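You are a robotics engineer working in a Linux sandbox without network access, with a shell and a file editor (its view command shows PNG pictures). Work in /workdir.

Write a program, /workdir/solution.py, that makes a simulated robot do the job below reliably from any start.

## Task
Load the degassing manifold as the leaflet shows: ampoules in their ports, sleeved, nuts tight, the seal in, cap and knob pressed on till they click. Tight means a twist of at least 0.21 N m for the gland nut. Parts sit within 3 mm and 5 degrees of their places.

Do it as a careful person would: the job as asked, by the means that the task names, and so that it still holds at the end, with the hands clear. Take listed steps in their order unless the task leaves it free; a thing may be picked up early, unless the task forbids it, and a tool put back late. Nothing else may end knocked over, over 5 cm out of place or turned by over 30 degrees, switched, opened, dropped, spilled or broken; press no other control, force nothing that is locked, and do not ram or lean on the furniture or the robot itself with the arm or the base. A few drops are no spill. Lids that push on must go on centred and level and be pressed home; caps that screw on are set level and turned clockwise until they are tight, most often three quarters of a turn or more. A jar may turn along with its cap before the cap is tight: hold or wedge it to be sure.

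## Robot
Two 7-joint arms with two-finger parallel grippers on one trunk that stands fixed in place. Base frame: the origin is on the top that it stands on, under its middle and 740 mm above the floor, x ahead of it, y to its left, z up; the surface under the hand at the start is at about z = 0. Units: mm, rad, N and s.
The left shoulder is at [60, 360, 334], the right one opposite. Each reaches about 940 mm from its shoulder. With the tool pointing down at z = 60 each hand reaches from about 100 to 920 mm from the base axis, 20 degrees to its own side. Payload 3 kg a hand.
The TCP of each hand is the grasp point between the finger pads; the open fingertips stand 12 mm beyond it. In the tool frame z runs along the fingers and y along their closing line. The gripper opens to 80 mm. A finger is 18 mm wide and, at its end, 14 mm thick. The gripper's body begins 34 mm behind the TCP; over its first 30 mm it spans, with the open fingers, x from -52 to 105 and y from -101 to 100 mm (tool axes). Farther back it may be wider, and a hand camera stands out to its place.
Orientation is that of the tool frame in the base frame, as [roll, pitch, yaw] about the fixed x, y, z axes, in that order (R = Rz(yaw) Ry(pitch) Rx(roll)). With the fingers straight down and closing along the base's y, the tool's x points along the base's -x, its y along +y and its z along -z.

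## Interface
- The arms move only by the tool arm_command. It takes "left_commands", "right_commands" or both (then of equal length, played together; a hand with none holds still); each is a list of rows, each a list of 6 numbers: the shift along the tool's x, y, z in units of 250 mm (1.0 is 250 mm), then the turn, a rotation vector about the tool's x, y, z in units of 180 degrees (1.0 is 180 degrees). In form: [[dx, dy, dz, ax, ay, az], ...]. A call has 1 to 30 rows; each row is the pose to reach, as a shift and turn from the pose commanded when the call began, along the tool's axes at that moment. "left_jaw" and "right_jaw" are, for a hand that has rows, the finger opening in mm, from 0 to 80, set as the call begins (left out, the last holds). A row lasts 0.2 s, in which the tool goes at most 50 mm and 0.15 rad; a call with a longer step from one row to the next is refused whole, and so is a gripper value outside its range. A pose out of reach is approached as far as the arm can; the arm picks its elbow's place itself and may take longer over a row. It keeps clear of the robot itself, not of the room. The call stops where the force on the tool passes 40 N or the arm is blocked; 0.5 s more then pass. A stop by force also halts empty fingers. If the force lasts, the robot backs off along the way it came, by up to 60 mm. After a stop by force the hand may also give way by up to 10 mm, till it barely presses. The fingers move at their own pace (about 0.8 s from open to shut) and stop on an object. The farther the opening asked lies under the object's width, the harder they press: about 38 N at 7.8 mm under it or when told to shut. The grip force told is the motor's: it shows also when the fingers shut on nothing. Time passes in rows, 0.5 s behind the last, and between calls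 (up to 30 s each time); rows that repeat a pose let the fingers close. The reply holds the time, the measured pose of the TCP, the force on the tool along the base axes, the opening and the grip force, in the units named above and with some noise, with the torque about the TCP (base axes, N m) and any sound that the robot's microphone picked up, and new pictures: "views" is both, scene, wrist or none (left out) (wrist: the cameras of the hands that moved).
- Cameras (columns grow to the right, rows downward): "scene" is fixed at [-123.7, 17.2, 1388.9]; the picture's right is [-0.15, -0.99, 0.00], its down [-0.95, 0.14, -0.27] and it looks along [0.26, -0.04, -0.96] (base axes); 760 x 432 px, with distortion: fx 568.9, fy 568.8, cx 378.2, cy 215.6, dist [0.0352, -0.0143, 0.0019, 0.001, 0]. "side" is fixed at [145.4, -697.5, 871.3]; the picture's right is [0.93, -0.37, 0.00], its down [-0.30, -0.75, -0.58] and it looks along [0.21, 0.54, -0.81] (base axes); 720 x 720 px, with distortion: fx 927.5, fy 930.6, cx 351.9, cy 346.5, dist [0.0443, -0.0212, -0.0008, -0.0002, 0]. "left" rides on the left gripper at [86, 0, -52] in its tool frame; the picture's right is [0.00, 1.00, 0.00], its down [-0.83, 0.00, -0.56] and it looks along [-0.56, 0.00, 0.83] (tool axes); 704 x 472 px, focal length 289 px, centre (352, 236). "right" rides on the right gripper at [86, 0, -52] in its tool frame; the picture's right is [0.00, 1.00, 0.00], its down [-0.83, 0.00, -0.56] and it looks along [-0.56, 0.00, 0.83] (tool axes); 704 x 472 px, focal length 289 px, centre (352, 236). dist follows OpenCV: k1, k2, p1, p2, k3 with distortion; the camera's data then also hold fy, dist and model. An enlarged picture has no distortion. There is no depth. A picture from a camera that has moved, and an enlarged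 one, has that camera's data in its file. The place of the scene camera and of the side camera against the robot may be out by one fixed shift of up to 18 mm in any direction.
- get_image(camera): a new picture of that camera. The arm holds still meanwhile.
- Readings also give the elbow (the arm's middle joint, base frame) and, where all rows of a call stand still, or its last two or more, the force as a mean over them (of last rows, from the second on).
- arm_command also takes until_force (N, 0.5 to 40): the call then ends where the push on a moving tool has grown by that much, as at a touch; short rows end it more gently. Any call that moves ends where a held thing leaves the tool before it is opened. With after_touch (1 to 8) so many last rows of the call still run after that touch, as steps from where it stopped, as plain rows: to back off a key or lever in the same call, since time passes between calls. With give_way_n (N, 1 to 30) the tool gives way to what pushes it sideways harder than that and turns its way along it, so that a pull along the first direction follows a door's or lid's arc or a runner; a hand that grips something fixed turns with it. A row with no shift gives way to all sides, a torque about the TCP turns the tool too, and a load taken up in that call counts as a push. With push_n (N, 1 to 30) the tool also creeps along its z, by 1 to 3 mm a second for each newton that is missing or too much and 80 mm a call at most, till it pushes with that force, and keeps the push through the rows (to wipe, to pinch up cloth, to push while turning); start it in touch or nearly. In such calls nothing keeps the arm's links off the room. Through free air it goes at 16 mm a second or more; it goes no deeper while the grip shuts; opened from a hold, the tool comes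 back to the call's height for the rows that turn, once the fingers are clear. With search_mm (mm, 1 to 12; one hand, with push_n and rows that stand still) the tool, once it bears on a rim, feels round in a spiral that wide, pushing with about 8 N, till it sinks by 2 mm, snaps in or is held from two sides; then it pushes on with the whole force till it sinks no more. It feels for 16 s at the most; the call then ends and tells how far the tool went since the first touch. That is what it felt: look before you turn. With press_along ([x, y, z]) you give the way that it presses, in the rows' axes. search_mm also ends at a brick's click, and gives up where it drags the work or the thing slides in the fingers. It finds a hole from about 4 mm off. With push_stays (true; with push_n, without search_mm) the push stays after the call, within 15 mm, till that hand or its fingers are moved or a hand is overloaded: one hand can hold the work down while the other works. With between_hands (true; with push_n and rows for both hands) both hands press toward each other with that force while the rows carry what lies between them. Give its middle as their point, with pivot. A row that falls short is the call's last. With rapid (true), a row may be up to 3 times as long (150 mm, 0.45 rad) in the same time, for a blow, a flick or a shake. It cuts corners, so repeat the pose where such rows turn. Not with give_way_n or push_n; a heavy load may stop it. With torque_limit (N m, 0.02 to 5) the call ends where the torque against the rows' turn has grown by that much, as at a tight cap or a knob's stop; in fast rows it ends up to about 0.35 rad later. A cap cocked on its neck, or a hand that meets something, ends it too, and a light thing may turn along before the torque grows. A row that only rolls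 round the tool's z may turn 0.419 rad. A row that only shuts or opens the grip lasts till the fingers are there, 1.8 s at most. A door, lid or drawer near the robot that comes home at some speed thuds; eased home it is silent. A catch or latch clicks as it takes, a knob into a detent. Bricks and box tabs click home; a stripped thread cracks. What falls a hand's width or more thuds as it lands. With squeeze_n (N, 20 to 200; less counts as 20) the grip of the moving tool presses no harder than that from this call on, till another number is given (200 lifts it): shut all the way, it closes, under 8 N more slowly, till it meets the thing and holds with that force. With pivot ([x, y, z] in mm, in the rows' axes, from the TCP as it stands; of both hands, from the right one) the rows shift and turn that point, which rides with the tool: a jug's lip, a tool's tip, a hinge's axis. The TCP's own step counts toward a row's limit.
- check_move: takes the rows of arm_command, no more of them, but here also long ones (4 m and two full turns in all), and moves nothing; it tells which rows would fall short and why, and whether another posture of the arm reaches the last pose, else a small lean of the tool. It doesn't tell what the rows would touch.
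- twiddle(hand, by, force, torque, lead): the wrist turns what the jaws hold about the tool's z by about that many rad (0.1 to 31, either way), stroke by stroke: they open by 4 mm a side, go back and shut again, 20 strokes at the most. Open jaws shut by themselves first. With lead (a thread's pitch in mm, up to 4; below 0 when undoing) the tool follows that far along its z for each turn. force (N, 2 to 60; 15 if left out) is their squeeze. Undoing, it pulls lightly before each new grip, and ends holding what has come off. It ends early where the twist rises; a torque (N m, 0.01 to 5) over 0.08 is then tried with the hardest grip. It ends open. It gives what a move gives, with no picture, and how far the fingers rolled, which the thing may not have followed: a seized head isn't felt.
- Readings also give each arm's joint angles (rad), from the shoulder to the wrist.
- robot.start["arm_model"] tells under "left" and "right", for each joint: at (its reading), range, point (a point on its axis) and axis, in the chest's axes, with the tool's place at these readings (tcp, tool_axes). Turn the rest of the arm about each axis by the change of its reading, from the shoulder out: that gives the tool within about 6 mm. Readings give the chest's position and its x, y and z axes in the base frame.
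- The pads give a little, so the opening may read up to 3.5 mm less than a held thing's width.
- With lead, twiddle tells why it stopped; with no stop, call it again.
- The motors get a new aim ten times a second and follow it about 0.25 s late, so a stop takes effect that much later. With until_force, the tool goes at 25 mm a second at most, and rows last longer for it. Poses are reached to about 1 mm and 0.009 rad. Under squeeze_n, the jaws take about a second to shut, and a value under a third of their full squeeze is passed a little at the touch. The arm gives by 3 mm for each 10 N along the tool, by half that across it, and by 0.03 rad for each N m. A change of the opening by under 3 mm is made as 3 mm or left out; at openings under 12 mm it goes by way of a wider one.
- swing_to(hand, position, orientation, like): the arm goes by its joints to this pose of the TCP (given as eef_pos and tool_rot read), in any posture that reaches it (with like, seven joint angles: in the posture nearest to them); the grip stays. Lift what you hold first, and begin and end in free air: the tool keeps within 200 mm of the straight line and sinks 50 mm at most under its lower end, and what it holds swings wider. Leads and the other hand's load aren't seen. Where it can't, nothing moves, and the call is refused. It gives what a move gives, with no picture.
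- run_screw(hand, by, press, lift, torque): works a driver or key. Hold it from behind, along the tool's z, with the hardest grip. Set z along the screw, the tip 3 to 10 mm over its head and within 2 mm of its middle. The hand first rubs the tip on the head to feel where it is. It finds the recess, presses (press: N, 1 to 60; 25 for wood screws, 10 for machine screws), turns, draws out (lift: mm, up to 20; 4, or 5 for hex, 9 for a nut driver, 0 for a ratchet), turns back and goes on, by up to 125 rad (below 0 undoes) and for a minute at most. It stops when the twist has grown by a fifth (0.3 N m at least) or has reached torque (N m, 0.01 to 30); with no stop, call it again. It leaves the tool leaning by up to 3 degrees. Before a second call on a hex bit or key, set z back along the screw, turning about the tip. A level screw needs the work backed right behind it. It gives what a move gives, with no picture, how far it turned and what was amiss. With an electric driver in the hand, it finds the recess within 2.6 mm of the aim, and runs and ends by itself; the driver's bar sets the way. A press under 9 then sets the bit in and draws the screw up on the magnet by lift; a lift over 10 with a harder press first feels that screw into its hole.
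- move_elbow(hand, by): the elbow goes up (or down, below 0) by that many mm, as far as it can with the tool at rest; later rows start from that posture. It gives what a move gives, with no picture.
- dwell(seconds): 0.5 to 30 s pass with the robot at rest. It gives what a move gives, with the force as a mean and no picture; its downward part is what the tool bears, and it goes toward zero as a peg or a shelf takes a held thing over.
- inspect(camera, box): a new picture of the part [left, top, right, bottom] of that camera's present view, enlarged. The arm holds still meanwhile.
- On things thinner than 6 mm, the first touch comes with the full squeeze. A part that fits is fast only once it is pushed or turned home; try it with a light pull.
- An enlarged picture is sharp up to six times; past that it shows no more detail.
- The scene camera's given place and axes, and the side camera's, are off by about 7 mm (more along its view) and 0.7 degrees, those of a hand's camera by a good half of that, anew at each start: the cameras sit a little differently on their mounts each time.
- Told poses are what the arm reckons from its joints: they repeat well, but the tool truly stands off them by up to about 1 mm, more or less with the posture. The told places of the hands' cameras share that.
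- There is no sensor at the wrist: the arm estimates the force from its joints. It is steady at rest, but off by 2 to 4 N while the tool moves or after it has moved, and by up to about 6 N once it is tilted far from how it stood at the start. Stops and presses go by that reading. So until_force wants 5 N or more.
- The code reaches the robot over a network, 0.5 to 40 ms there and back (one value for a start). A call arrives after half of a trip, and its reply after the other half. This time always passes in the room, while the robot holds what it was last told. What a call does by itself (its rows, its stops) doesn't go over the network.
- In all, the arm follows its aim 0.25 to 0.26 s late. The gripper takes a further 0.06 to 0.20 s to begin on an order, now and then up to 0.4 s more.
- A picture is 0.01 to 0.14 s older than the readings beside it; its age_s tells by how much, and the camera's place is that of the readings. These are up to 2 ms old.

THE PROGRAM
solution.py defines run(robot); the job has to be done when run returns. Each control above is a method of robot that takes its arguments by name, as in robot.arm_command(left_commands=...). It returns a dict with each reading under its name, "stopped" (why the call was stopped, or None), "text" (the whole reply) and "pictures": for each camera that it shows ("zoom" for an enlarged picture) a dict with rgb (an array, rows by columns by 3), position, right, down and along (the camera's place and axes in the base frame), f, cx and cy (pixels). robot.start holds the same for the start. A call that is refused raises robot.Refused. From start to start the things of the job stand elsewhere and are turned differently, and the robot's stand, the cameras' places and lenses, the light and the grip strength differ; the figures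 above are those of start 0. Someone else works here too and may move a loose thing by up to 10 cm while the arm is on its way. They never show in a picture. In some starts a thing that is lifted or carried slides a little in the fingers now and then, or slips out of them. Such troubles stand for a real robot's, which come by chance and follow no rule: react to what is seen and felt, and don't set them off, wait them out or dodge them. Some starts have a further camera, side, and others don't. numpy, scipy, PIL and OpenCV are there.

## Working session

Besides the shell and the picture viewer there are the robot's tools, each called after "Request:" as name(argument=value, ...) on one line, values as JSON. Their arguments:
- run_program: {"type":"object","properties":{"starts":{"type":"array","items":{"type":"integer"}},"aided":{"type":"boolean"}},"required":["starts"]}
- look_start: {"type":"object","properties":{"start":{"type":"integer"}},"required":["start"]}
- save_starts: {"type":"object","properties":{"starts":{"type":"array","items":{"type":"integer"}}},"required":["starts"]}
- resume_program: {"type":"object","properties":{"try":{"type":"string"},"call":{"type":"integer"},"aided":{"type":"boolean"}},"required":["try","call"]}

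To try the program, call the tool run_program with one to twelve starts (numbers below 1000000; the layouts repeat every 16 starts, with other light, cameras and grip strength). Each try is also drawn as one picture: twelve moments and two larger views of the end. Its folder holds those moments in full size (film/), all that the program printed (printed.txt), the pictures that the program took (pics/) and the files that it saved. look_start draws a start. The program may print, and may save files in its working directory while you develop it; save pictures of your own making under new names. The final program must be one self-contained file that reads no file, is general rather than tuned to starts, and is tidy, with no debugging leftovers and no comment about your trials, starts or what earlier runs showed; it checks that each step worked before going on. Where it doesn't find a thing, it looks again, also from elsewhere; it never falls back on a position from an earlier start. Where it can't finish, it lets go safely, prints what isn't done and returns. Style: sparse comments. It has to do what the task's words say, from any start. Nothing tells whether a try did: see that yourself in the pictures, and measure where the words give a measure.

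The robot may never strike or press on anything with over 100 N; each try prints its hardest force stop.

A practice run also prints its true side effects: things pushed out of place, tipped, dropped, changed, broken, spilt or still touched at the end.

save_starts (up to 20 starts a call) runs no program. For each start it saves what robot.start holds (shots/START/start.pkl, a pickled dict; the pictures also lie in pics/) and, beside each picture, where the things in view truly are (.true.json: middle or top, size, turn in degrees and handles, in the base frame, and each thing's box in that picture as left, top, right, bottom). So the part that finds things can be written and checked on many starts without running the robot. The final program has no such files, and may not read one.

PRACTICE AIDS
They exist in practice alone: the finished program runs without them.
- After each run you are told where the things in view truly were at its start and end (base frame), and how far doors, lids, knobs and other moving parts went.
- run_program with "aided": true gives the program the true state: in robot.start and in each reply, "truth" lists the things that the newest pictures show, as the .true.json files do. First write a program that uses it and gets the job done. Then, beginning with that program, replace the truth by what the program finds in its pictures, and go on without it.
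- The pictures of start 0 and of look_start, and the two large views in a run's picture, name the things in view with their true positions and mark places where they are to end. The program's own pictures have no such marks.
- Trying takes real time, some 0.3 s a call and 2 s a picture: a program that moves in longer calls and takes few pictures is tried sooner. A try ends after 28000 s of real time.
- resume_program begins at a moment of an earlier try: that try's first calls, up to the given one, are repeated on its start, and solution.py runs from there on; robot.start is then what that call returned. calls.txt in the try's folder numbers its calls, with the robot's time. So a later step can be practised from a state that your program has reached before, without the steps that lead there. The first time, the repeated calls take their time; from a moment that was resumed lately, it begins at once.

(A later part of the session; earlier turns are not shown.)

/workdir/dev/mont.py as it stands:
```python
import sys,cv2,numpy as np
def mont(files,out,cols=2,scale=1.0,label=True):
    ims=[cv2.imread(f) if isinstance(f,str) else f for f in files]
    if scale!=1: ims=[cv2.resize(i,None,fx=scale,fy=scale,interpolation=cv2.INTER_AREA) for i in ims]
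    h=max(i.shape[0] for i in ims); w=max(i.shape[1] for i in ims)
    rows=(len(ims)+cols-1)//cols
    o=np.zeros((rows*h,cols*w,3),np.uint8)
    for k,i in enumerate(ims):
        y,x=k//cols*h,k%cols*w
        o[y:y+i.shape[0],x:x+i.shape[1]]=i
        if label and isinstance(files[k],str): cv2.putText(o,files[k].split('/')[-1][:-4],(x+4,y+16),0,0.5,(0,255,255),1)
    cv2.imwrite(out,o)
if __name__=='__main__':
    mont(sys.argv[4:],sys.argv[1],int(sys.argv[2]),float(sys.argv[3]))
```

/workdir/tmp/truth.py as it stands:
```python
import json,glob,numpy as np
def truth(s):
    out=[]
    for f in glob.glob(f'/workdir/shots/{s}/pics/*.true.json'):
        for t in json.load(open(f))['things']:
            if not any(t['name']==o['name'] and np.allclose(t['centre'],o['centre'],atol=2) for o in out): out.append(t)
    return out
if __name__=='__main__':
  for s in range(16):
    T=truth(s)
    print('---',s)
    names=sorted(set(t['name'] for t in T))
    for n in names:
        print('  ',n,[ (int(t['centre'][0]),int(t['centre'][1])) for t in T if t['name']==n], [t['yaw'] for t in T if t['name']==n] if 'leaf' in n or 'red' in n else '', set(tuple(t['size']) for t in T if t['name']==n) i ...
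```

View /workdir/tmp/a.png

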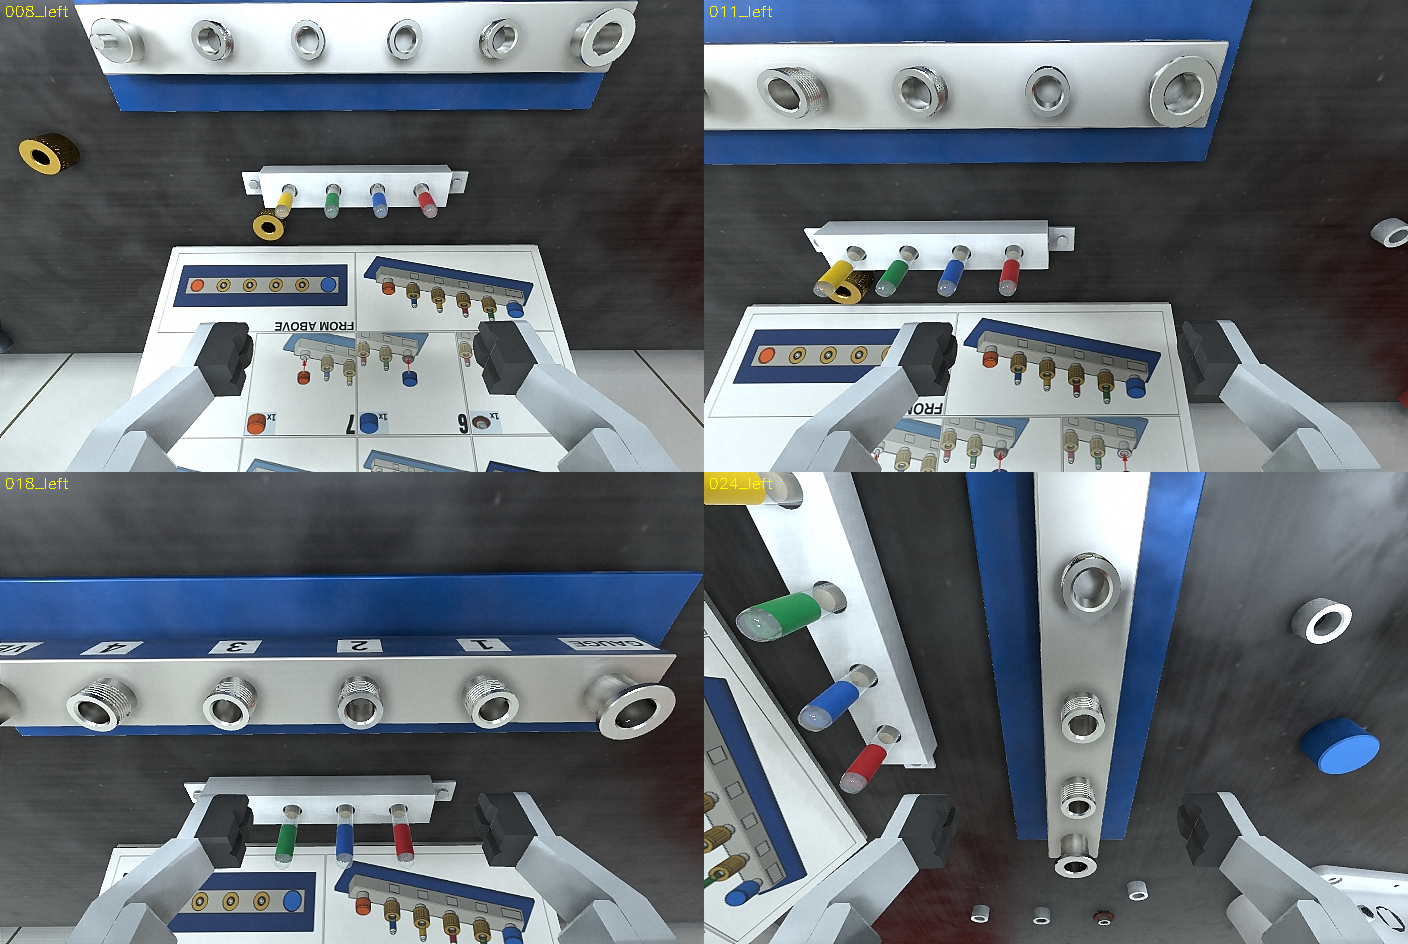

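View /workdir/tmp/b.png

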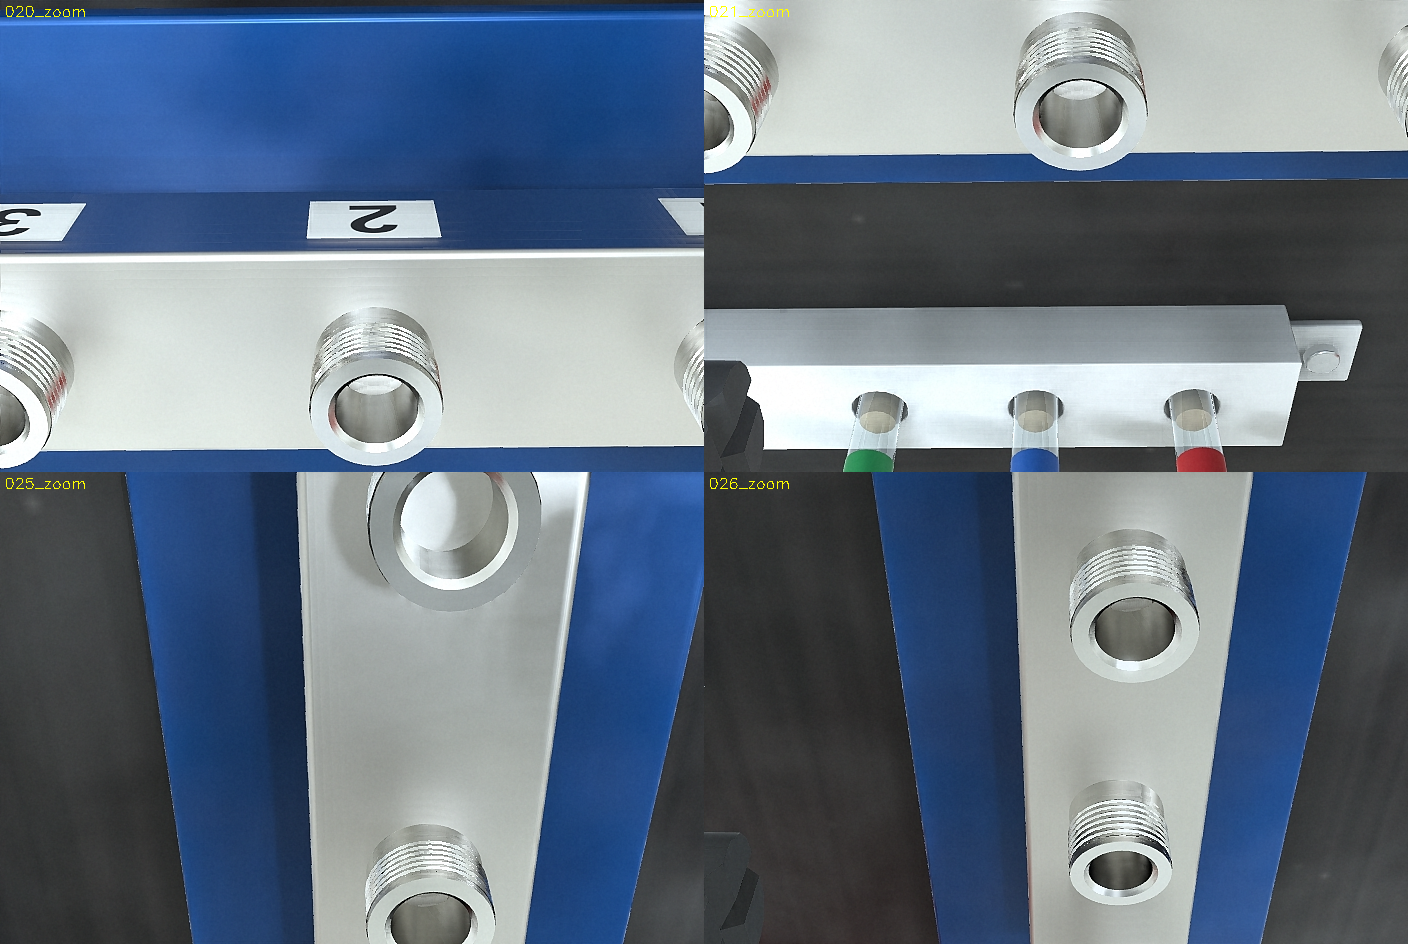

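```bash
cd /workdir; cat > dev/base0.py <<'E'
import numpy as np, cv2, pickle
from scipy.spatial.transform import Rotation as Rot

def down(yaw=0.0, lean=0.0):
    return Rot.from_euler('z', yaw).as_matrix() @ np.diag([-1.0, 1, -1]) @ Rot.from_euler('y', lean).as_matrix()

class H:
    def __init__(s, robot):
        s.robot = robot; s.r = robot.start; s.log = []
        s.cmd = {h: s.pose(h) for h in ('left','right')}
    def pose(s, h):
        return np.array(s.r[h+'_eef_pos'], float), Rot.from_euler('xyz', s.r[h+'_tool_rot']).as_matrix()
    def call(s, name, **k):
        s.r = getattr(s.robot, name)(**k)
        return s.r
    def move(s, h, p, R=None, step=35, hold=0, jaw=None, **k):
        p0, R0 = s.cmd[h]
        if R is None: R = R0
        d = R0.T @ (np.array(p, float) - p0); w = Rot.from_matrix(R0.T @ R).as_rotvec()
        n = int(max(1, np.ceil(np.linalg.norm(d)/step), np.ceil(np.linalg.norm(w)/0.14)))
        rows = [list(np.r_[d/250, w/np.pi]*(i+1)/n) for i in range(n)]
        rows += [rows[-1]]*hold
        a = {h+'_commands': rows}
        if jaw is not None: a[h+'_jaw'] = jaw
        r = s.call('arm_command', **a, **k)
        s.cmd[h] = s.pose(h) if r['stopped'] else (np.array(p,float), R)
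        return r
    def show(s, h, tag=''):
        r = s.r
        p,R = s.pose(h)
        e = Rot.from_matrix(R @ s.cmd[h][1].T).as_rotvec()
        print(tag, 't', r['time'], r[h+'_eef_pos'], 'err', np.round(p-s.cmd[h][0],1), np.round(e*1000), 'F', r[h+'_ft_force'], 'M', r[h+'_moment'], 'w', r[h+'_gripper_width'], r[h+'_finger_force'], r['stopped'] or '', [l for l in r['text'].split('\n') if not l.startswith(('left','right','chest','time'))] or '')
    def look(s, h, P=None, half=30, tag=''):
        if P is None:
            r = s.robot.get_image(camera=h); pic = r['pictures'][h]
        else:
            p,R = s.pose(h)
            c = p + R @ [86,0,-52]; A = np.array([[0,1,0],[-.8274,0,-.5616],[-.5616,0,.8274]]) @ R.T
            q = A @ (np.array(P)-c); u = 352+289.3*q[0]/q[2]; v = 236+289.3*q[1]/q[2]
            w = max(40, 289.3*half/q[2]); 
            box = [max(0,u-w*1.49), max(0,v-w), min(704,u+w*1.49), min(472,v+w)]
            r = s.robot.inspect(camera=h, box=[int(round(x)) for x in box]); pic = r['pictures']['zoom']
        s.log.append(dict(tag=tag, h=h, pic=pic, pose=s.pose(h), q=s.r[h+'_joint angles'], keys=list(r.keys())))
        return pic
    def save(s):
        pickle.dump(s.log, open('log.pkl','wb'))
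E
cat dev/base0.py > solution.py; cat >> solution.py <<'E'
def run(robot):
    b = H(robot)
    for h in ('left','right'):
        p,R = b.pose(h)
        b.move(h, [p[0],p[1],360], down())
    b.move('right',[400,-400,360],down())
    b.move('left',[400,100,360],down())
    h='left'
    def at(p,yaw,lean=0):
        b.move(h,p,down(yaw,lean),hold=3); b.show(h,str(p))
    for yaw in (0,-1.57,1.57):
        at([336,0,200],yaw); b.look(h,tag='all')
        for y in (150,30,-150):
            at([336,y,110],yaw); b.look(h,tag='wide'); b.look(h,[336,y,60],22,tag='port')
    at([336,0,200],0)
    at([420,0,130],0); b.look(h,tag='rack'); b.look(h,[456,21,40],35,tag='amp')
    at([456,63,90],0); b.look(h,tag='rack'); b.look(h,[456,63,40],35,tag='amp')
    at([420,63,200],0)
    for P,n in (([370,381,6],'sleeve'),([289,387,6],'seal'),([421,-278,12],'nut'),([150,85,10],'cap'),([213,-303,9],'knob')):
        if n=='nut':
            at([400,380,300],0); h='right'
        if n=='cap': continue
        yaw = 1.57 if n in('seal',) else -1.57 if n=='knob' else 0
        at([P[0],P[1],150],yaw)
        R=down(yaw)
        at(np.array([P[0],P[1],50])-R[:,0]*60,yaw); b.look(h,P,22,tag=n)
        at([P[0],P[1],50],yaw); b.look(h,P,22,tag=n)
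        at([P[0],P[1],16],yaw); b.look(h,P,22,tag=n)
        at([P[0],P[1],150],yaw)
    print(b.log[0]['keys'])
    b.save()
E
```

```text
(no output)
```

Request:
run_program(starts=[4])

```text
start 4: the program ran to its end; ended at 88 s after 78 calls; force stops 1, the hardest at 40 N; side effects: none; picture: runs/005_start4/film.png
truly, at the start (base frame, mm): green banded ampoule middle [456.0, -21.0, 32.0], turned -90.0 degrees; seal sleeve middle [205.0, -4.0, 6.0], turned -144.0 degrees; red banded ampoule middle [456.0, 63.0, 32.0], turned -90.0 degrees; seal sleeve middle [449.0, 374.0, 6.0], turned -94.0 degrees; yellow banded ampoule middle [456.0, -63.0, 32.0], turned -90.0 degrees; seal sleeve middle [370.0, 381.0, 6.0], turned -37.0 degrees; blue banded ampoule middle [456.0, 21.0, 32.0], turned -90.0 degrees; seal sleeve middle [256.0, 311.0, 6.0], turned 21.0 degrees; port seal middle [289.0, 387.0, 6.0], turned 9.0 degrees; gland nut middle [421.0, -278.0, 12.0], turned 176.0 degrees; gland nut middle [496.0, -90.0, 12.0], turned 94.0 degrees; gland nut middle [284.0, -298.0, 12.0], turned -179.0 degrees; gland nut middle [303.0, -429.0, 12.0], turned -165.0 degrees; port cap middle [150.0, 85.0, 10.0], turned 163.0 degrees; vent knob middle [213.0, -303.0, 9.0], turned 145.0 degrees; manifold leaflet middle [630.0, 0.0, 133.0], turned -90.0 degrees
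truly, at the end (base frame, mm): green banded ampoule middle [456.0, -21.0, 32.0], turned -90.0 degrees; seal sleeve middle [205.0, -4.0, 6.0], turned -144.0 degrees; red banded ampoule middle [456.0, 63.0, 32.0], turned -90.0 degrees; seal sleeve middle [449.0, 374.0, 6.0], turned -94.0 degrees; yellow banded ampoule middle [456.0, -63.0, 32.0], turned -90.0 degrees; seal sleeve middle [346.0, 342.0, 6.0], turned -32.0 degrees; blue banded ampoule middle [456.0, 21.0, 32.0], turned -90.0 degrees; seal sleeve middle [256.0, 311.0, 6.0], turned 21.0 degrees; port seal middle [289.0, 387.0, 6.0], turned 9.0 degrees; gland nut middle [421.0, -278.0, 12.0], turned 176.0 degrees; gland nut middle [496.0, -90.0, 12.0], turned 94.0 degrees; gland nut middle [284.0, -298.0, 12.0], turned -179.0 degrees; gland nut middle [303.0, -429.0, 12.0], turned -165.0 degrees; port cap middle [150.0, 85.0, 10.0], turned 163.0 degrees; vent knob middle [213.0, -303.0, 9.0], turned 145.0 degrees; ring binder middle [591.0, 600.0, 159.0], turned -90.0 degrees
sed its limit at 40 N (the readings are from after the stop); the commanded pose is now the measured one ['stops so far: 2, the hardest at 40 N', 'stopped in row 2 (left hand): the force on the tool passed its limit at 40 N (the readings are from after the stop); the commanded pose is now the measured one']
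[289, 387, 150] t 69.4 [289.6, 387.1, 150.6] err [0.6 0.1 0.6] [ 5. -1. -1.] F [0.8, -2.5, 0.0] M [0.19, 0.06, -0.14] w 80.0 0.1  ['stops so far: 2, the hardest at 40 N']
[400, 380, 300] t 70.3 [301.5, 386.9, 165.6] err [ -98.5    6.9 -134.4] [   2.   -2. 1402.] F [-0.6, 0.0, -0.3] M [-0.05, -0.09, -0.11] w 80.0 0.1  ['stops so far: 2, the hardest at 40 N']
[421, -278, 150] t 72.8 [420.3, -277.7, 150.0] err [-0.7  0.3  0. ] [0. 0. 0.] F [1.1, -1.2, 0.9] M [0.25, -0.01, 0.02] w 80.0 0.1  ['stops so far: 2, the hardest at 40 N']
[ 481. -278.   50.] t 74.8 [480.4, -277.8, 50.3] err [-0.6  0.2  0.3] [0. 0. 0.] F [0.5, 0.0, 2.5] M [-0.15, -0.03, 0.01] w 80.0 0.1  ['stops so far: 2, the hardest at 40 N']
[421, -278, 50] t 76.3 [420.7, -277.6, 50.2] err [-0.3  0.4  0.2] [0. 0. 0.] F [1.0, -1.9, 1.8] M [-0.11, 0.18, -0.13] w 80.0 0.0  ['stops so far: 2, the hardest at 40 N']
[421, -278, 16] t 77.6 [420.7, -277.6, 16.3] err [-0.3  0.4  0.3] [0. 0. 0.] F [-0.3, -1.9, 3.5] M [0.01, -0.15, -0.07] w 80.0 0.1  ['stops so far: 2, the hardest at 40 N']
[421, -278, 150] t 79.6 [420.1, -277.8, 150.1] err [-0.9  0.2  0.1] [0. 0. 0.] F [0.6, -0.6, 0.6] M [-0.02, -0.21, -0.09] w 80.0 0.0  ['stops so far: 2, the hardest at 40 N']
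[213, -303, 150] t 82.0 [311.4, -291.2, 149.5] err [98.4 11.8 -0.5] [ -2.  -0. 746.] F [2.4, -1.2, 2.2] M [0.0, 0.25, -0.06] w 80.0 0.1  ['stops so far: 2, the hardest at 40 N']
[ 213.0477796  -362.99998098   50.        ] t 82.8 [320.5, -300.2, 127.9] err [107.5  62.8  77.9] [  2.   0. 747.] F [0.3, -0.9, 1.9] M [-0.07, -0.03, -0.08] w 80.0 0.1  ['stops so far: 2, the hardest at 40 N']
[213, -303, 50] t 83.5 [311.0, -290.3, 128.0] err [98.  12.7 78. ] [ -0.   1. 746.] F [1.2, -1.6, 0.9] M [-0.05, 0.05, 0.14] w 80.0 0.1  ['stops so far: 2, the hardest at 40 N']
[213, -303, 16] t 84.8 [310.5, -290.1, 94.4] err [97.5 12.9 78.4] [ -0.   1. 746.] F [0.6, -0.7, 0.9] M [0.05, -0.03, 0.06] w 80.0 0.1  ['stops so far: 2, the hardest at 40 N']
[213, -303, 150] t 87.7 [310.6, -290.8, 228.3] err [97.6 12.2 78.3] [ -0.   1. 746.] F [0.5, 0.0, 1.6] M [0.1, -0.17, -0.13] w 80.0 0.1  ['stops so far: 2, the hardest at 40 N']
['stopped', 'text', 'taken', 'pictures']
```

```bash
cd /workdir; cut -c1-330 runs/005_start4/printed.txt | head -30; ls runs/005_start4
```

```text
[336, 0, 200] t 7.4 [335.8, 0.3, 200.2] err [-0.2  0.3  0.2] [-1.  0. -1.] F [-0.6, -0.8, -1.4] M [0.06, -0.05, 0.17] w 80.0 0.1  
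[336, 150, 110] t 9.5 [335.5, 149.5, 110.1] err [-0.5 -0.5  0.1] [-1.  0. -1.] F [-1.0, -1.0, -0.7] M [0.09, 0.05, 0.13] w 80.0 0.1  
[336, 30, 110] t 11.5 [335.9, 30.0, 109.8] err [-0.1  0.  -0.2] [-1.  0. -1.] F [0.0, -0.1, -0.3] M [0.1, -0.06, 0.12] w 80.0 0.1  
[336, -150, 110] t 13.8 [335.9, -149.5, 109.8] err [-0.1  0.5 -0.2] [-1.  0. -1.] F [2.1, -1.7, -0.9] M [0.12, 0.25, 0.11] w 80.0 0.1  
[336, 0, 200] t 17.4 [335.9, 0.0, 199.7] err [-0.1  0.  -0.3] [-3.  4.  6.] F [0.8, -0.4, -1.6] M [0.12, -0.11, 0.02] w 80.0 0.0  
[336, 150, 110] t 19.6 [335.7, 150.0, 110.8] err [-0.3  0.   0.8] [-3.  4.  6.] F [1.2, -2.3, 1.2] M [0.3, 0.01, -0.23] w 80.0 0.1  
[336, 30, 110] t 21.6 [335.9, 30.4, 110.0] err [-0.1  0.4  0. ] [ 0. -4. -1.] F [1.0, -0.7, 1.0] M [-0.07, 0.22, -0.09] w 80.0 0.1  
[336, -150, 110] t 24.0 [336.2, -149.7, 109.8] err [ 0.2  0.3 -0.2] [ 0. -4. -1.] F [1.2, 0.1, -0.3] M [-0.15, 0.04, -0.08] w 80.0 0.0  
[336, 0, 200] t 31.6 [336.0, 0.5, 200.1] err [0.  0.5 0.1] [-3. -1.  3.] F [-0.5, -1.4, -0.4] M [-0.1, -0.11, 0.04] w 80.0 0.0  
[336, 150, 110] t 33.7 [335.8, 150.1, 110.0] err [-0.2  0.1  0. ] [-3. -1.  3.] F [-0.4, -1.5, -1.2] M [0.19, 0.02, 0.0] w 80.0 0.0  
[336, 30, 110] t 35.7 [335.8, 29.8, 109.9] err [-0.2 -0.2 -0.1] [-3. -1.  3.] F [1.3, -0.3, 0.7] M [-0.03, 0.21, 0.01] w 80.0 0.1  
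[336, -150, 110] t 38.0 [336.3, -149.8, 110.1] err [0.3 0.2 0.1] [-3. -1.  3.] F [2.5, -0.5, -0.9] M [0.0, 0.23, -0.01] w 80.0 0.2  
[336, 0, 200] t 41.6 [336.0, 0.0, 199.9] err [ 0.   0.  -0.1] [-1.  2.  2.] F [0.6, -0.7, -0.4] M [0.12, 0.09, 0.08] w 80.0 0.2  
[420, 0, 130] t 43.5 [419.8, -0.2, 129.6] err [-0.2 -0.2 -0.4] [-1. -0.  2.] F [1.4, -1.0, -0.2] M [0.04, 0.13, 0.21] w 80.0 0.0  
[456, 63, 90] t 45.3 [456.2, 63.4, 89.6] err [ 0.2  0.4 -0.4] [-1. -0.  2.] F [-1.7, -0.8, 0.5] M [0.09, -0.19, 0.06] w 80.0 0.0  
[420, 63, 200] t 47.2 [420.3, 62.9, 199.9] err [ 0.3 -0.1 -0.1] [-1.  2.  2.] F [2.9, 0.5, -1.8] M [0.0, 0.43, -0.04] w 80.0 0.0  
[370, 381, 150] t 50.4 [369.3, 380.6, 150.1] err [-0.7 -0.4  0.1] [-1. -0.  2.] F [0.9, -0.5, -0.1] M [-0.08, 0.25, -0.12] w 80.0 0.0  
[430. 381.  50.] t 52.7 [429.7, 381.0, 50.0] err [-0.3  0.   0. ] [-3.  3.  2.] F [1.1, 0.4, -0.5] M [0.04, 0.22, 0.16] w 80.0 0.1  
[370, 381, 50] t 54.3 [369.8, 380.8, 50.0] err [-0.2 -0.2  0. ] [-3.  3.  4.] F [-0.1, -0.9, 0.9] M [0.05, -0.03, 0.06] w 80.0 0.1  
[370, 381, 16] t 55.6 [369.5, 381.3, 15.7] err [-0.5  0.3 -0.3] [-3.  3.  2.] F [0.5, -1.4, 1.0] M [0.13, 0.03, 0.0] w 80.0 0.0  
[370, 381, 150] t 57.1 [369.9, 380.7, 54.4] err [0. 0. 0.] [0. 0. 0.] F [1.5, -0.4, -0.3] M [-0.02, 0.29, -0.08] w 80.0 0.0 stopped in row 2 (left hand): the arm was blocked (arm near the robot's body); the commanded pose is now the measured one ['stops so far: 1', "stopped in row 2 (left hand): the arm was blocked (arm near the
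[289, 387, 150] t 60.1 [319.5, 385.1, 114.8] err [ 30.5  -1.9 -35.2] [   3.    1. -578.] F [0.0, 0.3, 0.7] M [-0.05, 0.11, 0.08] w 80.0 0.0  ['stops so far: 1']
[289.0477796  446.99998098  50.        ] t 62.0 [351.2, 434.7, 14.6] err [ 62.2 -12.3 -35.4] [   2.    1. -580.] F [-0.3, -0.9, -0.5] M [-0.09, -0.15, 0.01] w 80.0 0.1  ['stops so far: 1']
[289, 387, 50] t 63.5 [318.6, 384.7, 15.1] err [ 29.6  -2.3 -34.9] [   2.    1. -580.] F [1.4, 0.7, -1.0] M [0.07, 0.23, 0.07] w 80.0 0.1  ['stops so far: 1']
[289, 387, 16] t 64.3 [318.4, 383.7, 12.4] err [0. 0. 0.] [0. 0. 0.] F [0.1, -3.1, 2.1] M [0.01, 0.16, -0.21] w 80.0 0.1 stopped in row 2 (left hand): the force on the tool passed its limit at 40 N (the readings are from after the stop); the commanded pose is now the measured one ['stops so far: 2, the hardest at 40 N', 'stopped
[289, 387, 150] t 69.4 [289.6, 387.1, 150.6] err [0.6 0.1 0.6] [ 5. -1. -1.] F [0.8, -2.5, 0.0] M [0.19, 0.06, -0.14] w 80.0 0.1  ['stops so far: 2, the hardest at 40 N']
[400, 380, 300] t 70.3 [301.5, 386.9, 165.6] err [ -98.5    6.9 -134.4] [   2.   -2. 1402.] F [-0.6, 0.0, -0.3] M [-0.05, -0.09, -0.11] w 80.0 0.1  ['stops so far: 2, the hardest at 40 N']
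[421, -278, 150] t 72.8 [420.3, -277.7, 150.0] err [-0.7  0.3  0. ] [0. 0. 0.] F [1.1, -1.2, 0.9] M [0.25, -0.01, 0.02] w 80.0 0.1  ['stops so far: 2, the hardest at 40 N']
[ 481. -278.   50.] t 74.8 [480.4, -277.8, 50.3] err [-0.6  0.2  0.3] [0. 0. 0.] F [0.5, 0.0, 2.5] M [-0.15, -0.03, 0.01] w 80.0 0.1  ['stops so far: 2, the hardest at 40 N']
[421, -278, 50] t 76.3 [420.7, -277.6, 50.2] err [-0.3  0.4  0.2] [0. 0. 0.] F [1.0, -1.9, 1.8] M [-0.11, 0.18, -0.13] w 80.0 0.0  ['stops so far: 2, the hardest at 40 N']
calls.txt
film
film.png
log.pkl
pics
printed.txt
solution.py
```

View /workdir/runs/005_start4/film.png

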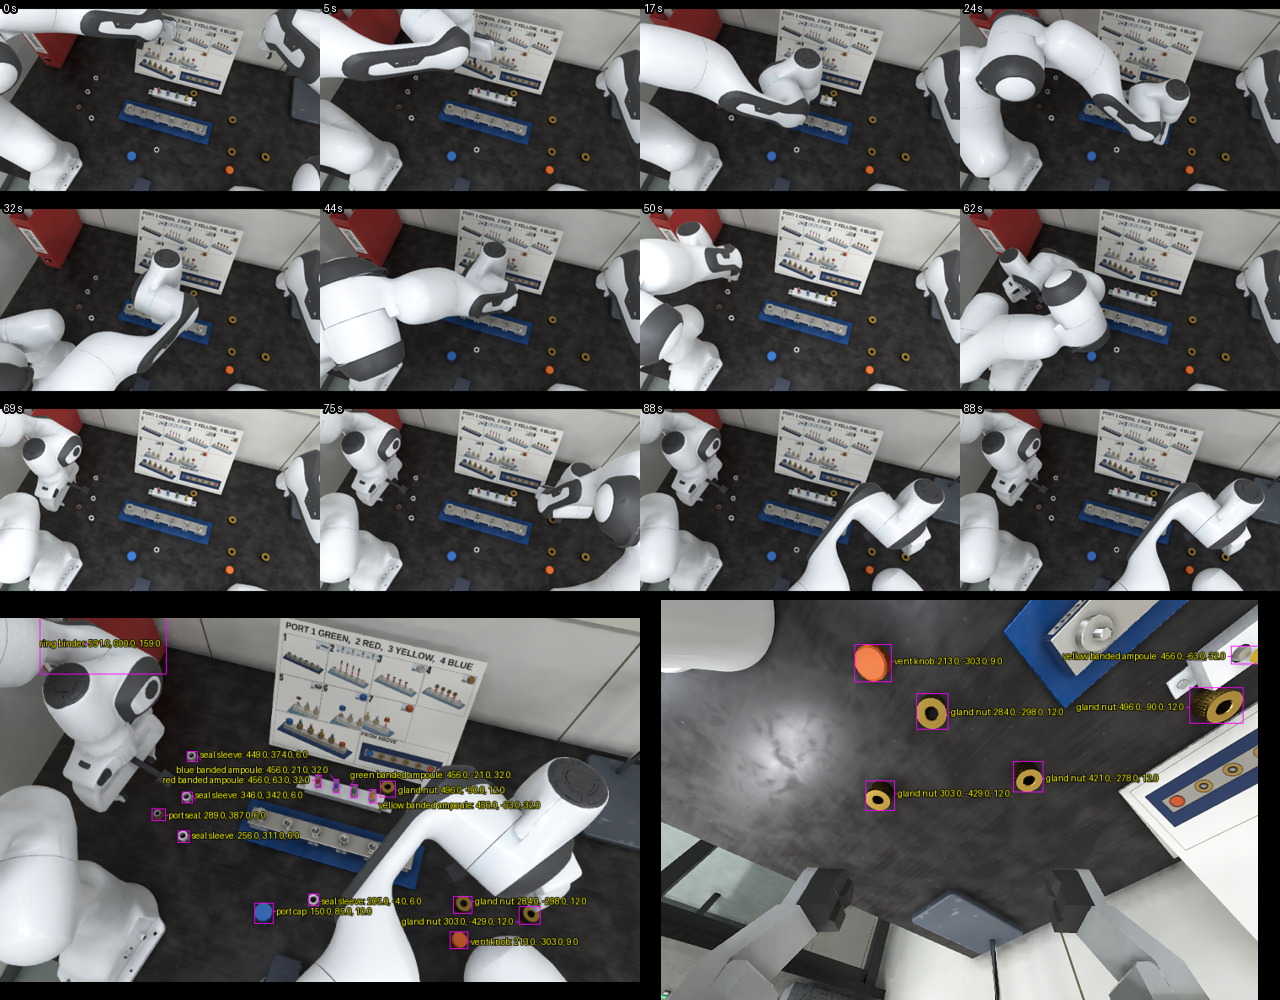

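```bash
cd /workdir; python3 -c "
import pickle,sys
sys.path.insert(0,'dev')
from mont import mont
L=pickle.load(open('runs/005_start4/log.pkl','rb'))
for i,l in enumerate(L): print(i,l['tag'],l['pose'][0],l['q'],end='; ')
g=lambda ii:[L[i]['pic']['rgb'][:,:,::-1] for i in ii]
mont(g([2,6,9,20,22,24]),'tmp/a.png',3,0.7)
mont(g([25,26,27,28,29,30,31,32,33]),'tmp/b.png',3,0.7)
"
```

```text
0 all [3.358e+02 3.000e-01 2.002e+02] [0.492, -0.075, 0.428, 2.532, 0.051, 0.677, 0.88]; 1 wide [335.5 149.5 110.1] [0.382, -0.077, 0.288, 2.892, 0.07, 0.323, 0.606]; 2 port [335.5 149.5 110.1] [0.382, -0.077, 0.288, 2.892, 0.07, 0.323, 0.606]; 3 wide [335.9  30.  109.8] [0.476, 0.12, 0.377, 2.63, -0.113, 0.401, 0.955]; 4 port [335.9  30.  109.8] [0.476, 0.12, 0.377, 2.63, -0.113, 0.401, 0.955]; 5 wide [ 335.9 -149.5  109.8] [0.719, 0.457, 0.353, 2.105, -0.265, 0.62, 1.255]; 6 port [ 335.9 -149.5  109.8] [0.719, 0.457, 0.353, 2.105, -0.265, 0.62, 1.255]; 7 all [335.9   0.  199.7] [0.325, -0.08, 0.597, 2.532, 0.08, 0.677, -0.707]; 8 wide [335.7 150.  110.8] [0.241, -0.084, 0.442, 2.892, 0.126, 0.328, -1.004]; 9 port [335.7 150.  110.8] [0.241, -0.084, 0.442, 2.892, 0.126, 0.328, -1.004]; 10 wide [335.9  30.4 110. ] [0.33, 0.129, 0.515, 2.632, -0.169, 0.401, -0.574]; 11 port [335.9  30.4 110. ] [0.33, 0.129, 0.515, 2.632, -0.169, 0.401, -0.574]; 12 wide [ 336.2 -149.7  109.8] [0.609, 0.482, 0.463, 2.1, -0.361, 0.634, -0.251]; 13 port [ 336.2 -149.7  109.8] [0.609, 0.482, 0.463, 2.1, -0.361, 0.634, -0.251]; 14 all [336.    0.5 200.1] [2.541, 0.913, -1.662, 2.447, 1.059, 1.133, 1.752]; 15 wide [335.8 150.1 110. ] [2.456, 0.833, -1.534, 2.777, 1.293, 0.88, 1.363]; 16 port [335.8 150.1 110. ] [2.456, 0.833, -1.534, 2.777, 1.293, 0.88, 1.363]; 17 wide [335.8  29.8 109.9] [2.405, 0.895, -1.401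, 2.522, 1.255, 0.946, 1.616]; 18 port [335.8  29.8 109.9] [2.405, 0.895, -1.401, 2.522, 1.255, 0.946, 1.616]; 19 wide [ 336.3 -149.8  110.1] [2.145, 0.911, -1.145, 2.032, 1.065, 0.969, 1.993]; 20 port [ 336.3 -149.8  110.1] [2.145, 0.911, -1.145, 2.032, 1.065, 0.969, 1.993]; 21 rack [ 4.198e+02 -2.000e-01  1.296e+02] [1.885, 0.494, -1.061, 2.327, 0.709, 0.689, 0.297]; 22 amp [ 4.198e+02 -2.000e-01  1.296e+02] [1.885, 0.494, -1.061, 2.327, 0.709, 0.689, 0.297]; 23 rack [456.2  63.4  89.6] [1.67, 0.552, -0.951, 2.354, 0.831, 0.616, 0.07]; 24 amp [456.2  63.4  89.6] [1.67, 0.552, -0.951, 2.354, 0.831, 0.616, 0.07]; 25 sleeve [429.7 381.   50. ] [2.236, -0.305, -2.484, 2.728, -0.831, 0.253, 0.546]; 26 sleeve [369.8 380.8  50. ] [2.073, -0.23, -2.41, 2.878, -1.023, 0.18, 0.67]; 27 sleeve [369.5 381.3  15.7] [2.203, -0.405, -2.599, 2.765, -1.433, 0.208, 1.0]; 28 seal [351.2 434.7  14.6] [1.461, 1.082, -1.152, 2.798, 1.787, 0.97, -0.309]; 29 seal [318.6 384.7  15.1] [1.686, 0.983, -1.124, 2.899, 1.848, 0.894, -0.183]; 30 seal [318.4 383.7  12.4] [1.679, 0.983, -1.112, 2.894, 1.859, 0.892, -0.188]; 31 nut [ 480.4 -277.8   50.3] [0.087, 0.3, 0.084, 2.609, -0.106, 0.236, 0.272]; 32 nut [ 420.7 -277.6   50.2] [0.117, 0.211, 0.079, 2.789, -0.117, 0.143, 0.309]; 33 nut [ 420.7 -277.6   16.3] [0.168, 0.346, 0.019, 2.754, -0.155, 0.044, 0.34]; 34 knob [ 320.5 -300.2  127.9] [-0.78, -1.295, 1.496, 3.011, 1.459, 1.307, 0.178]; 35 knob [ 311.  -290.3  128. ] [-0.702, -1.319, 1.494, 3.033, 1.468, 1.328, 0.234]; 36 knob [ 310.5 -290.1   94.4] [-0.754, -1.274, 1.653, 3.018, 1.614, 1.265, 0.199]; 
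```

View /workdir/tmp/a.png

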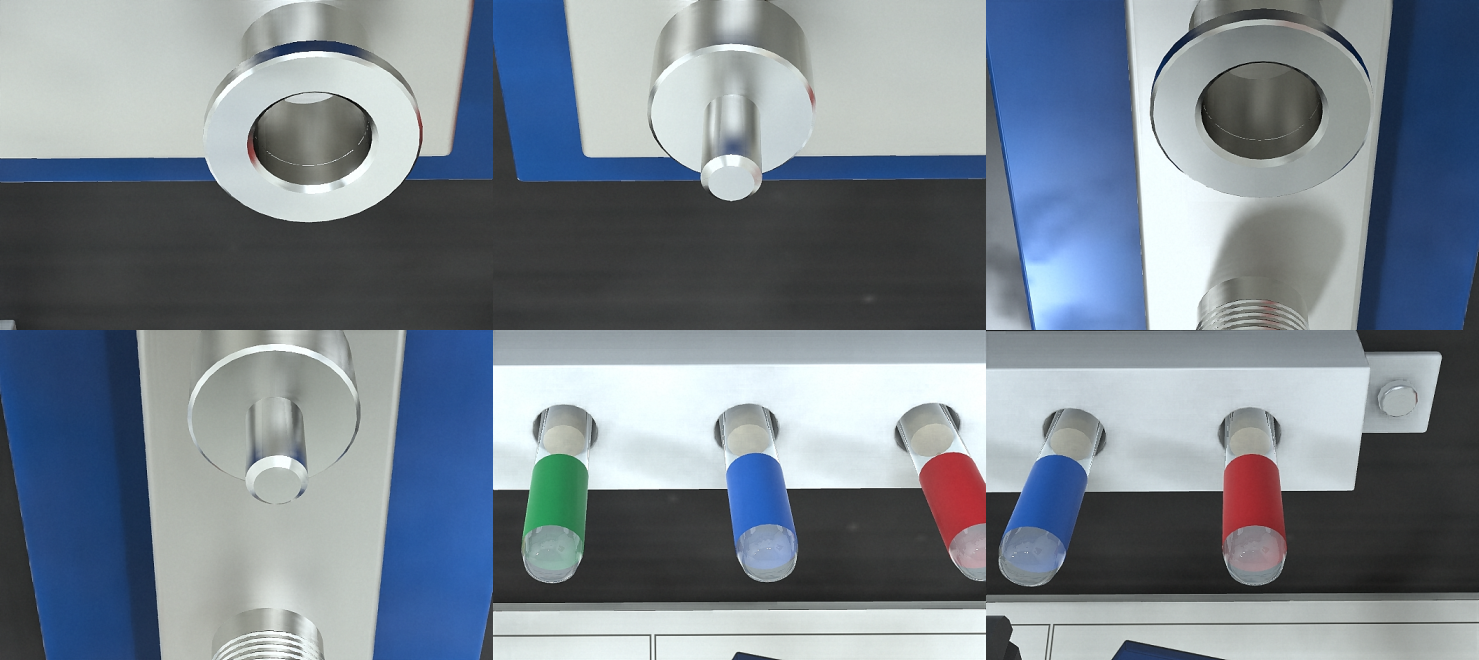

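View /workdir/tmp/b.png

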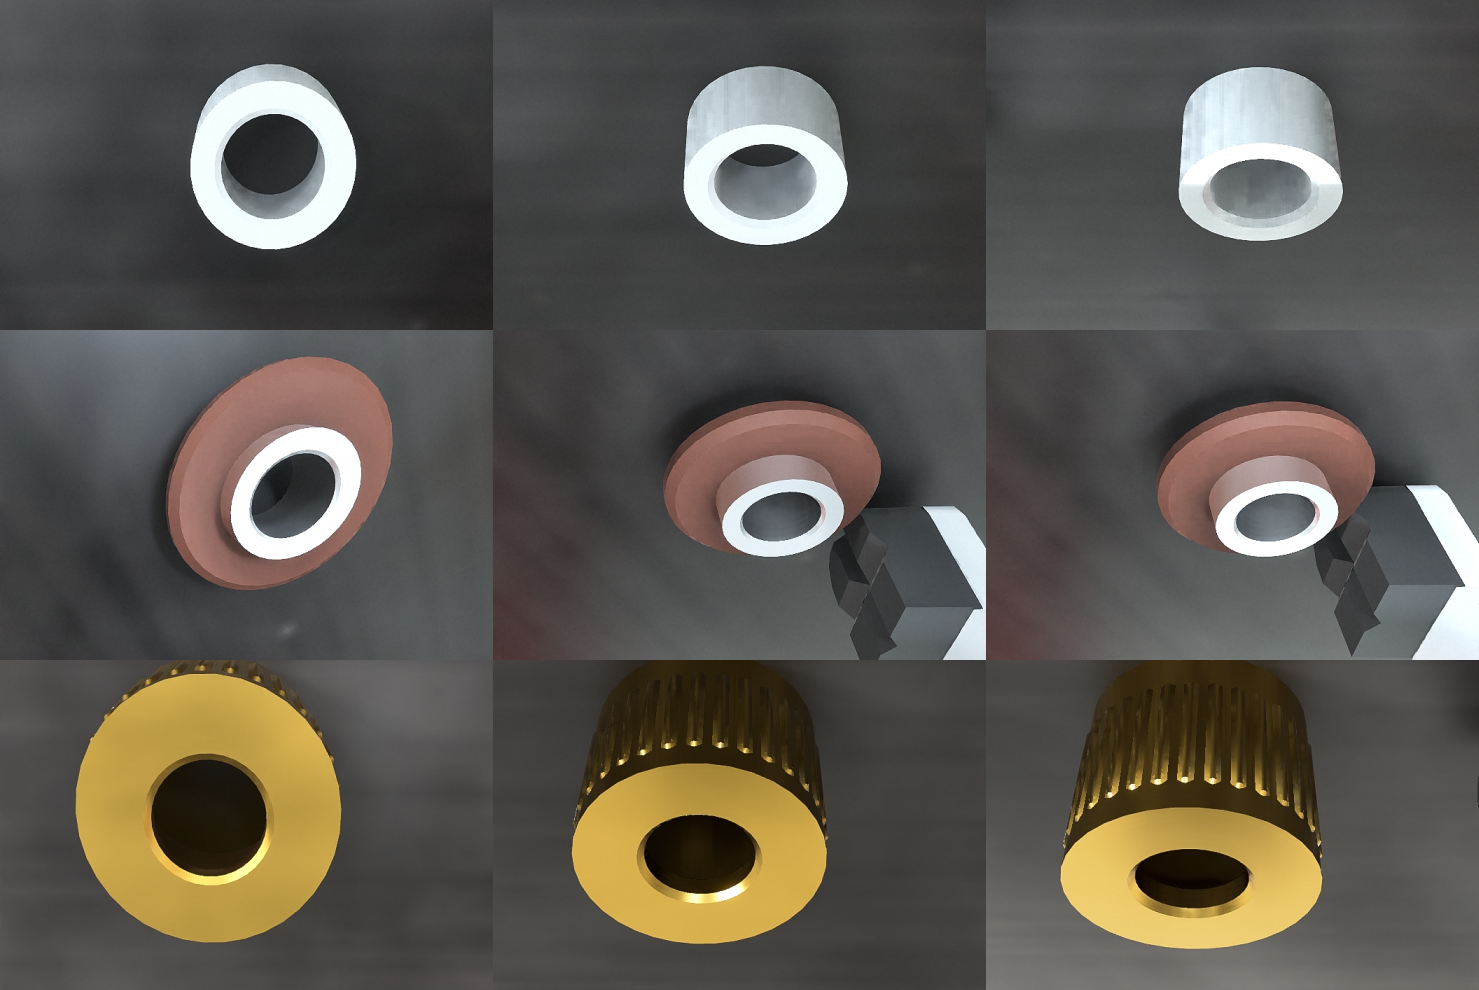

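```bash
cd /workdir; cat > tmp/rad.py <<'E'
from truth import truth
import numpy as np
rows=[]
for s in range(16):
    for t in truth(s):
        if t['name'] in('seal sleeve','port seal','gland nut','port cap','vent knob'):
            p=np.array(t['centre'][:2]); dl=np.linalg.norm(p-[60,360]); dr=np.linalg.norm(p-[60,-360])
            rows.append((min(dl,dr),max(dl,dr),s,t['name'],p))
rows.sort(key=lambda r:r[0])
for r in rows:
    if r[0]<320: print(f'{r[0]:.0f}/{r[1]:.0f} s{r[2]} {r[3].split()[-1]} {r[4].astype(int)}',end=' | ')
E
cd tmp; python3 rad.py; cd ..; cat dev/base0.py > solution.py; cat >> solution.py <<'E'
import time
def run(robot):
    b = H(robot)
    for h in ('left','right'):
        p,R = b.pose(h)
        b.move(h, [p[0],p[1],360], down())
    b.move('right',[400,-500,360],down())
    b.move('left',[450,360,250],down())
    h='left'
    def chk(h,poses):
        p0,R0=b.cmd[h]
        rows=[list(np.r_[R0.T@(np.array(p)-p0)/250, Rot.from_matrix(R0.T@R).as_rotvec()/np.pi]) for p,R in poses]
        t=time.time()
        r=robot.check_move(**{h+'_commands':rows})
        print(h,[list(p) for p,R in poses], round(time.time()-t,2), {k:v for k,v in r.items() if k!='pictures'})
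    for x in (380,340,300,260,200,170):
        chk(h,[([x,380,100],down()),([x,380,15],down())])
    chk(h,[([170,377,100],down(3.1)),([170,377,15],down(3.1))])
    chk(h,[([170,377,100],down(1.5)),([170,377,15],down(1.5))])
    chk(h,[([170,377,100],down(-1.5)),([170,377,15],down(-1.5))])
    chk(h,[([170,377,100],down(0,0.5)),([170,377,15],down(0,0.5))])
    chk(h,[([170,377,100],down(0,-0.5)),([170,377,15],down(0,-0.5))])
    print(down(0,0.5))
E
```

```text
111/745 s8 seal [170 377] | 118/628 s10 sleeve [129 264] | 120/802 s2 seal [152 437] | 125/608 s9 cap [111 246] | 128/677 s12 sleeve [177 307] | 129/591 s2 sleeve [ 57 231] | 140/830 s10 seal [153 465] | 143/583 s10 sleeve [ 97 222] | 147/598 s2 sleeve [135 233] | 148/609 s12 sleeve [150 242] | 153/606 s8 sleeve [154 239] | 156/849 s7 nut [ 154 -484] | 160/679 s14 nut [ 209 -302] | 163/680 s4 knob [ 213 -303] | 167/681 s0 nut [ 217 -303] | 170/795 s6 knob [ 219 -419] | 176/672 s0 sleeve [222 292] | 176/767 s3 sleeve [234 387] | 177/603 s6 nut [ 181 -231] | 180/796 s2 cap [230 418] | 182/632 s7 nut [ 208 -254] | 190/707 s3 nut [ 246 -322] | 192/599 s12 nut [ 195 -224] | 197/855 s5 seal [216 481] | 202/542 s13 nut [ 143 -176] | 202/699 s4 sleeve [256 311] | 202/791 s1 sleeve [257 406] | 204/646 s5 sleeve [238 261] | 205/521 s1 nut [101 159] | 206/609 s11 nut [ 218 -228] | 209/514 s10 nut [  33 -153] | 209/567 s10 nut [ 186 -193] | 210/802 s15 sleeve [262 416] | 212/527 s13 sleeve [135 162] | 216/531 s11 sleeve [149 163] | 220/846 s14 nut [ 254 -463] | 221/642 s3 sleeve [253 252] | 221/868 s12 cap [240 489] | 223/555 s1 sleeve [191 179] | 227/897 s1 cap [218 523] | 228/780 s8 sleeve [286 387] | 229/529 s5 sleeve [168 158] | 231/781 s4 seal [289 387] | 231/503 s10 knob [127 139] | 232/656 s6 sleeve [270 261] | 232/695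 s4 nut [ 284 -298] | 239/500 s7 sleeve [ 137 -134] | 243/683 s11 sleeve [290 283] | 243/531 s3 nut [ 191 -155] | 244/500 s12 knob [147 132] | 245/560 s13 knob [ 222 -176] | 248/745 s8 nut [ 307 -343] | 251/519 s0 knob [ 187 -143] | 253/826 s4 nut [ 303 -429] | 253/652 s15 nut [ 288 -251] | 254/528 s13 sleeve [202 149] | 256/509 s8 nut [ 181 -134] | 257/531 s5 nut [ 208 -150] | 262/458 s2 knob [59 98] | 266/904 s9 sleeve [274 518] | 272/736 s8 sleeve [330 325] | 274/495 s15 cap [188 118] | 274/534 s11 nut [ 231 -146] | 274/871 s7 nut [ 309 -475] | 277/663 s13 sleeve [315 252] | 281/479 s7 sleeve [177 104] | 282/545 s11 sleeve [250 151] | 284/665 s11 nut [ 322 -251] | 284/496 s1 nut [ 204 -115] | 287/489 s2 nut [ 199 -109] | 289/454 s4 cap [150  85] | 289/750 s3 knob [ 348 -332] | 290/928 s7 knob [ 287 -540] | 292/465 s13 nut [173 -91] | 293/654 s1 nut [ 326 -238] | 293/708 s3 seal [344 288] | 299/980 s14 nut [ 231 -605] | 300/931 s12 sleeve [300 540] | 305/507 s6 nut [ 241 -114] | 306/477 s8 cap [210  93] | 309/976 s9 seal [259 596] | 311/803 s4 sleeve [370 381] | 312/491 s10 nut [ 233 -100] | 315/462 s7 cap [203 -79] | 317/697 s13 nut [ 363 -268] | 
```

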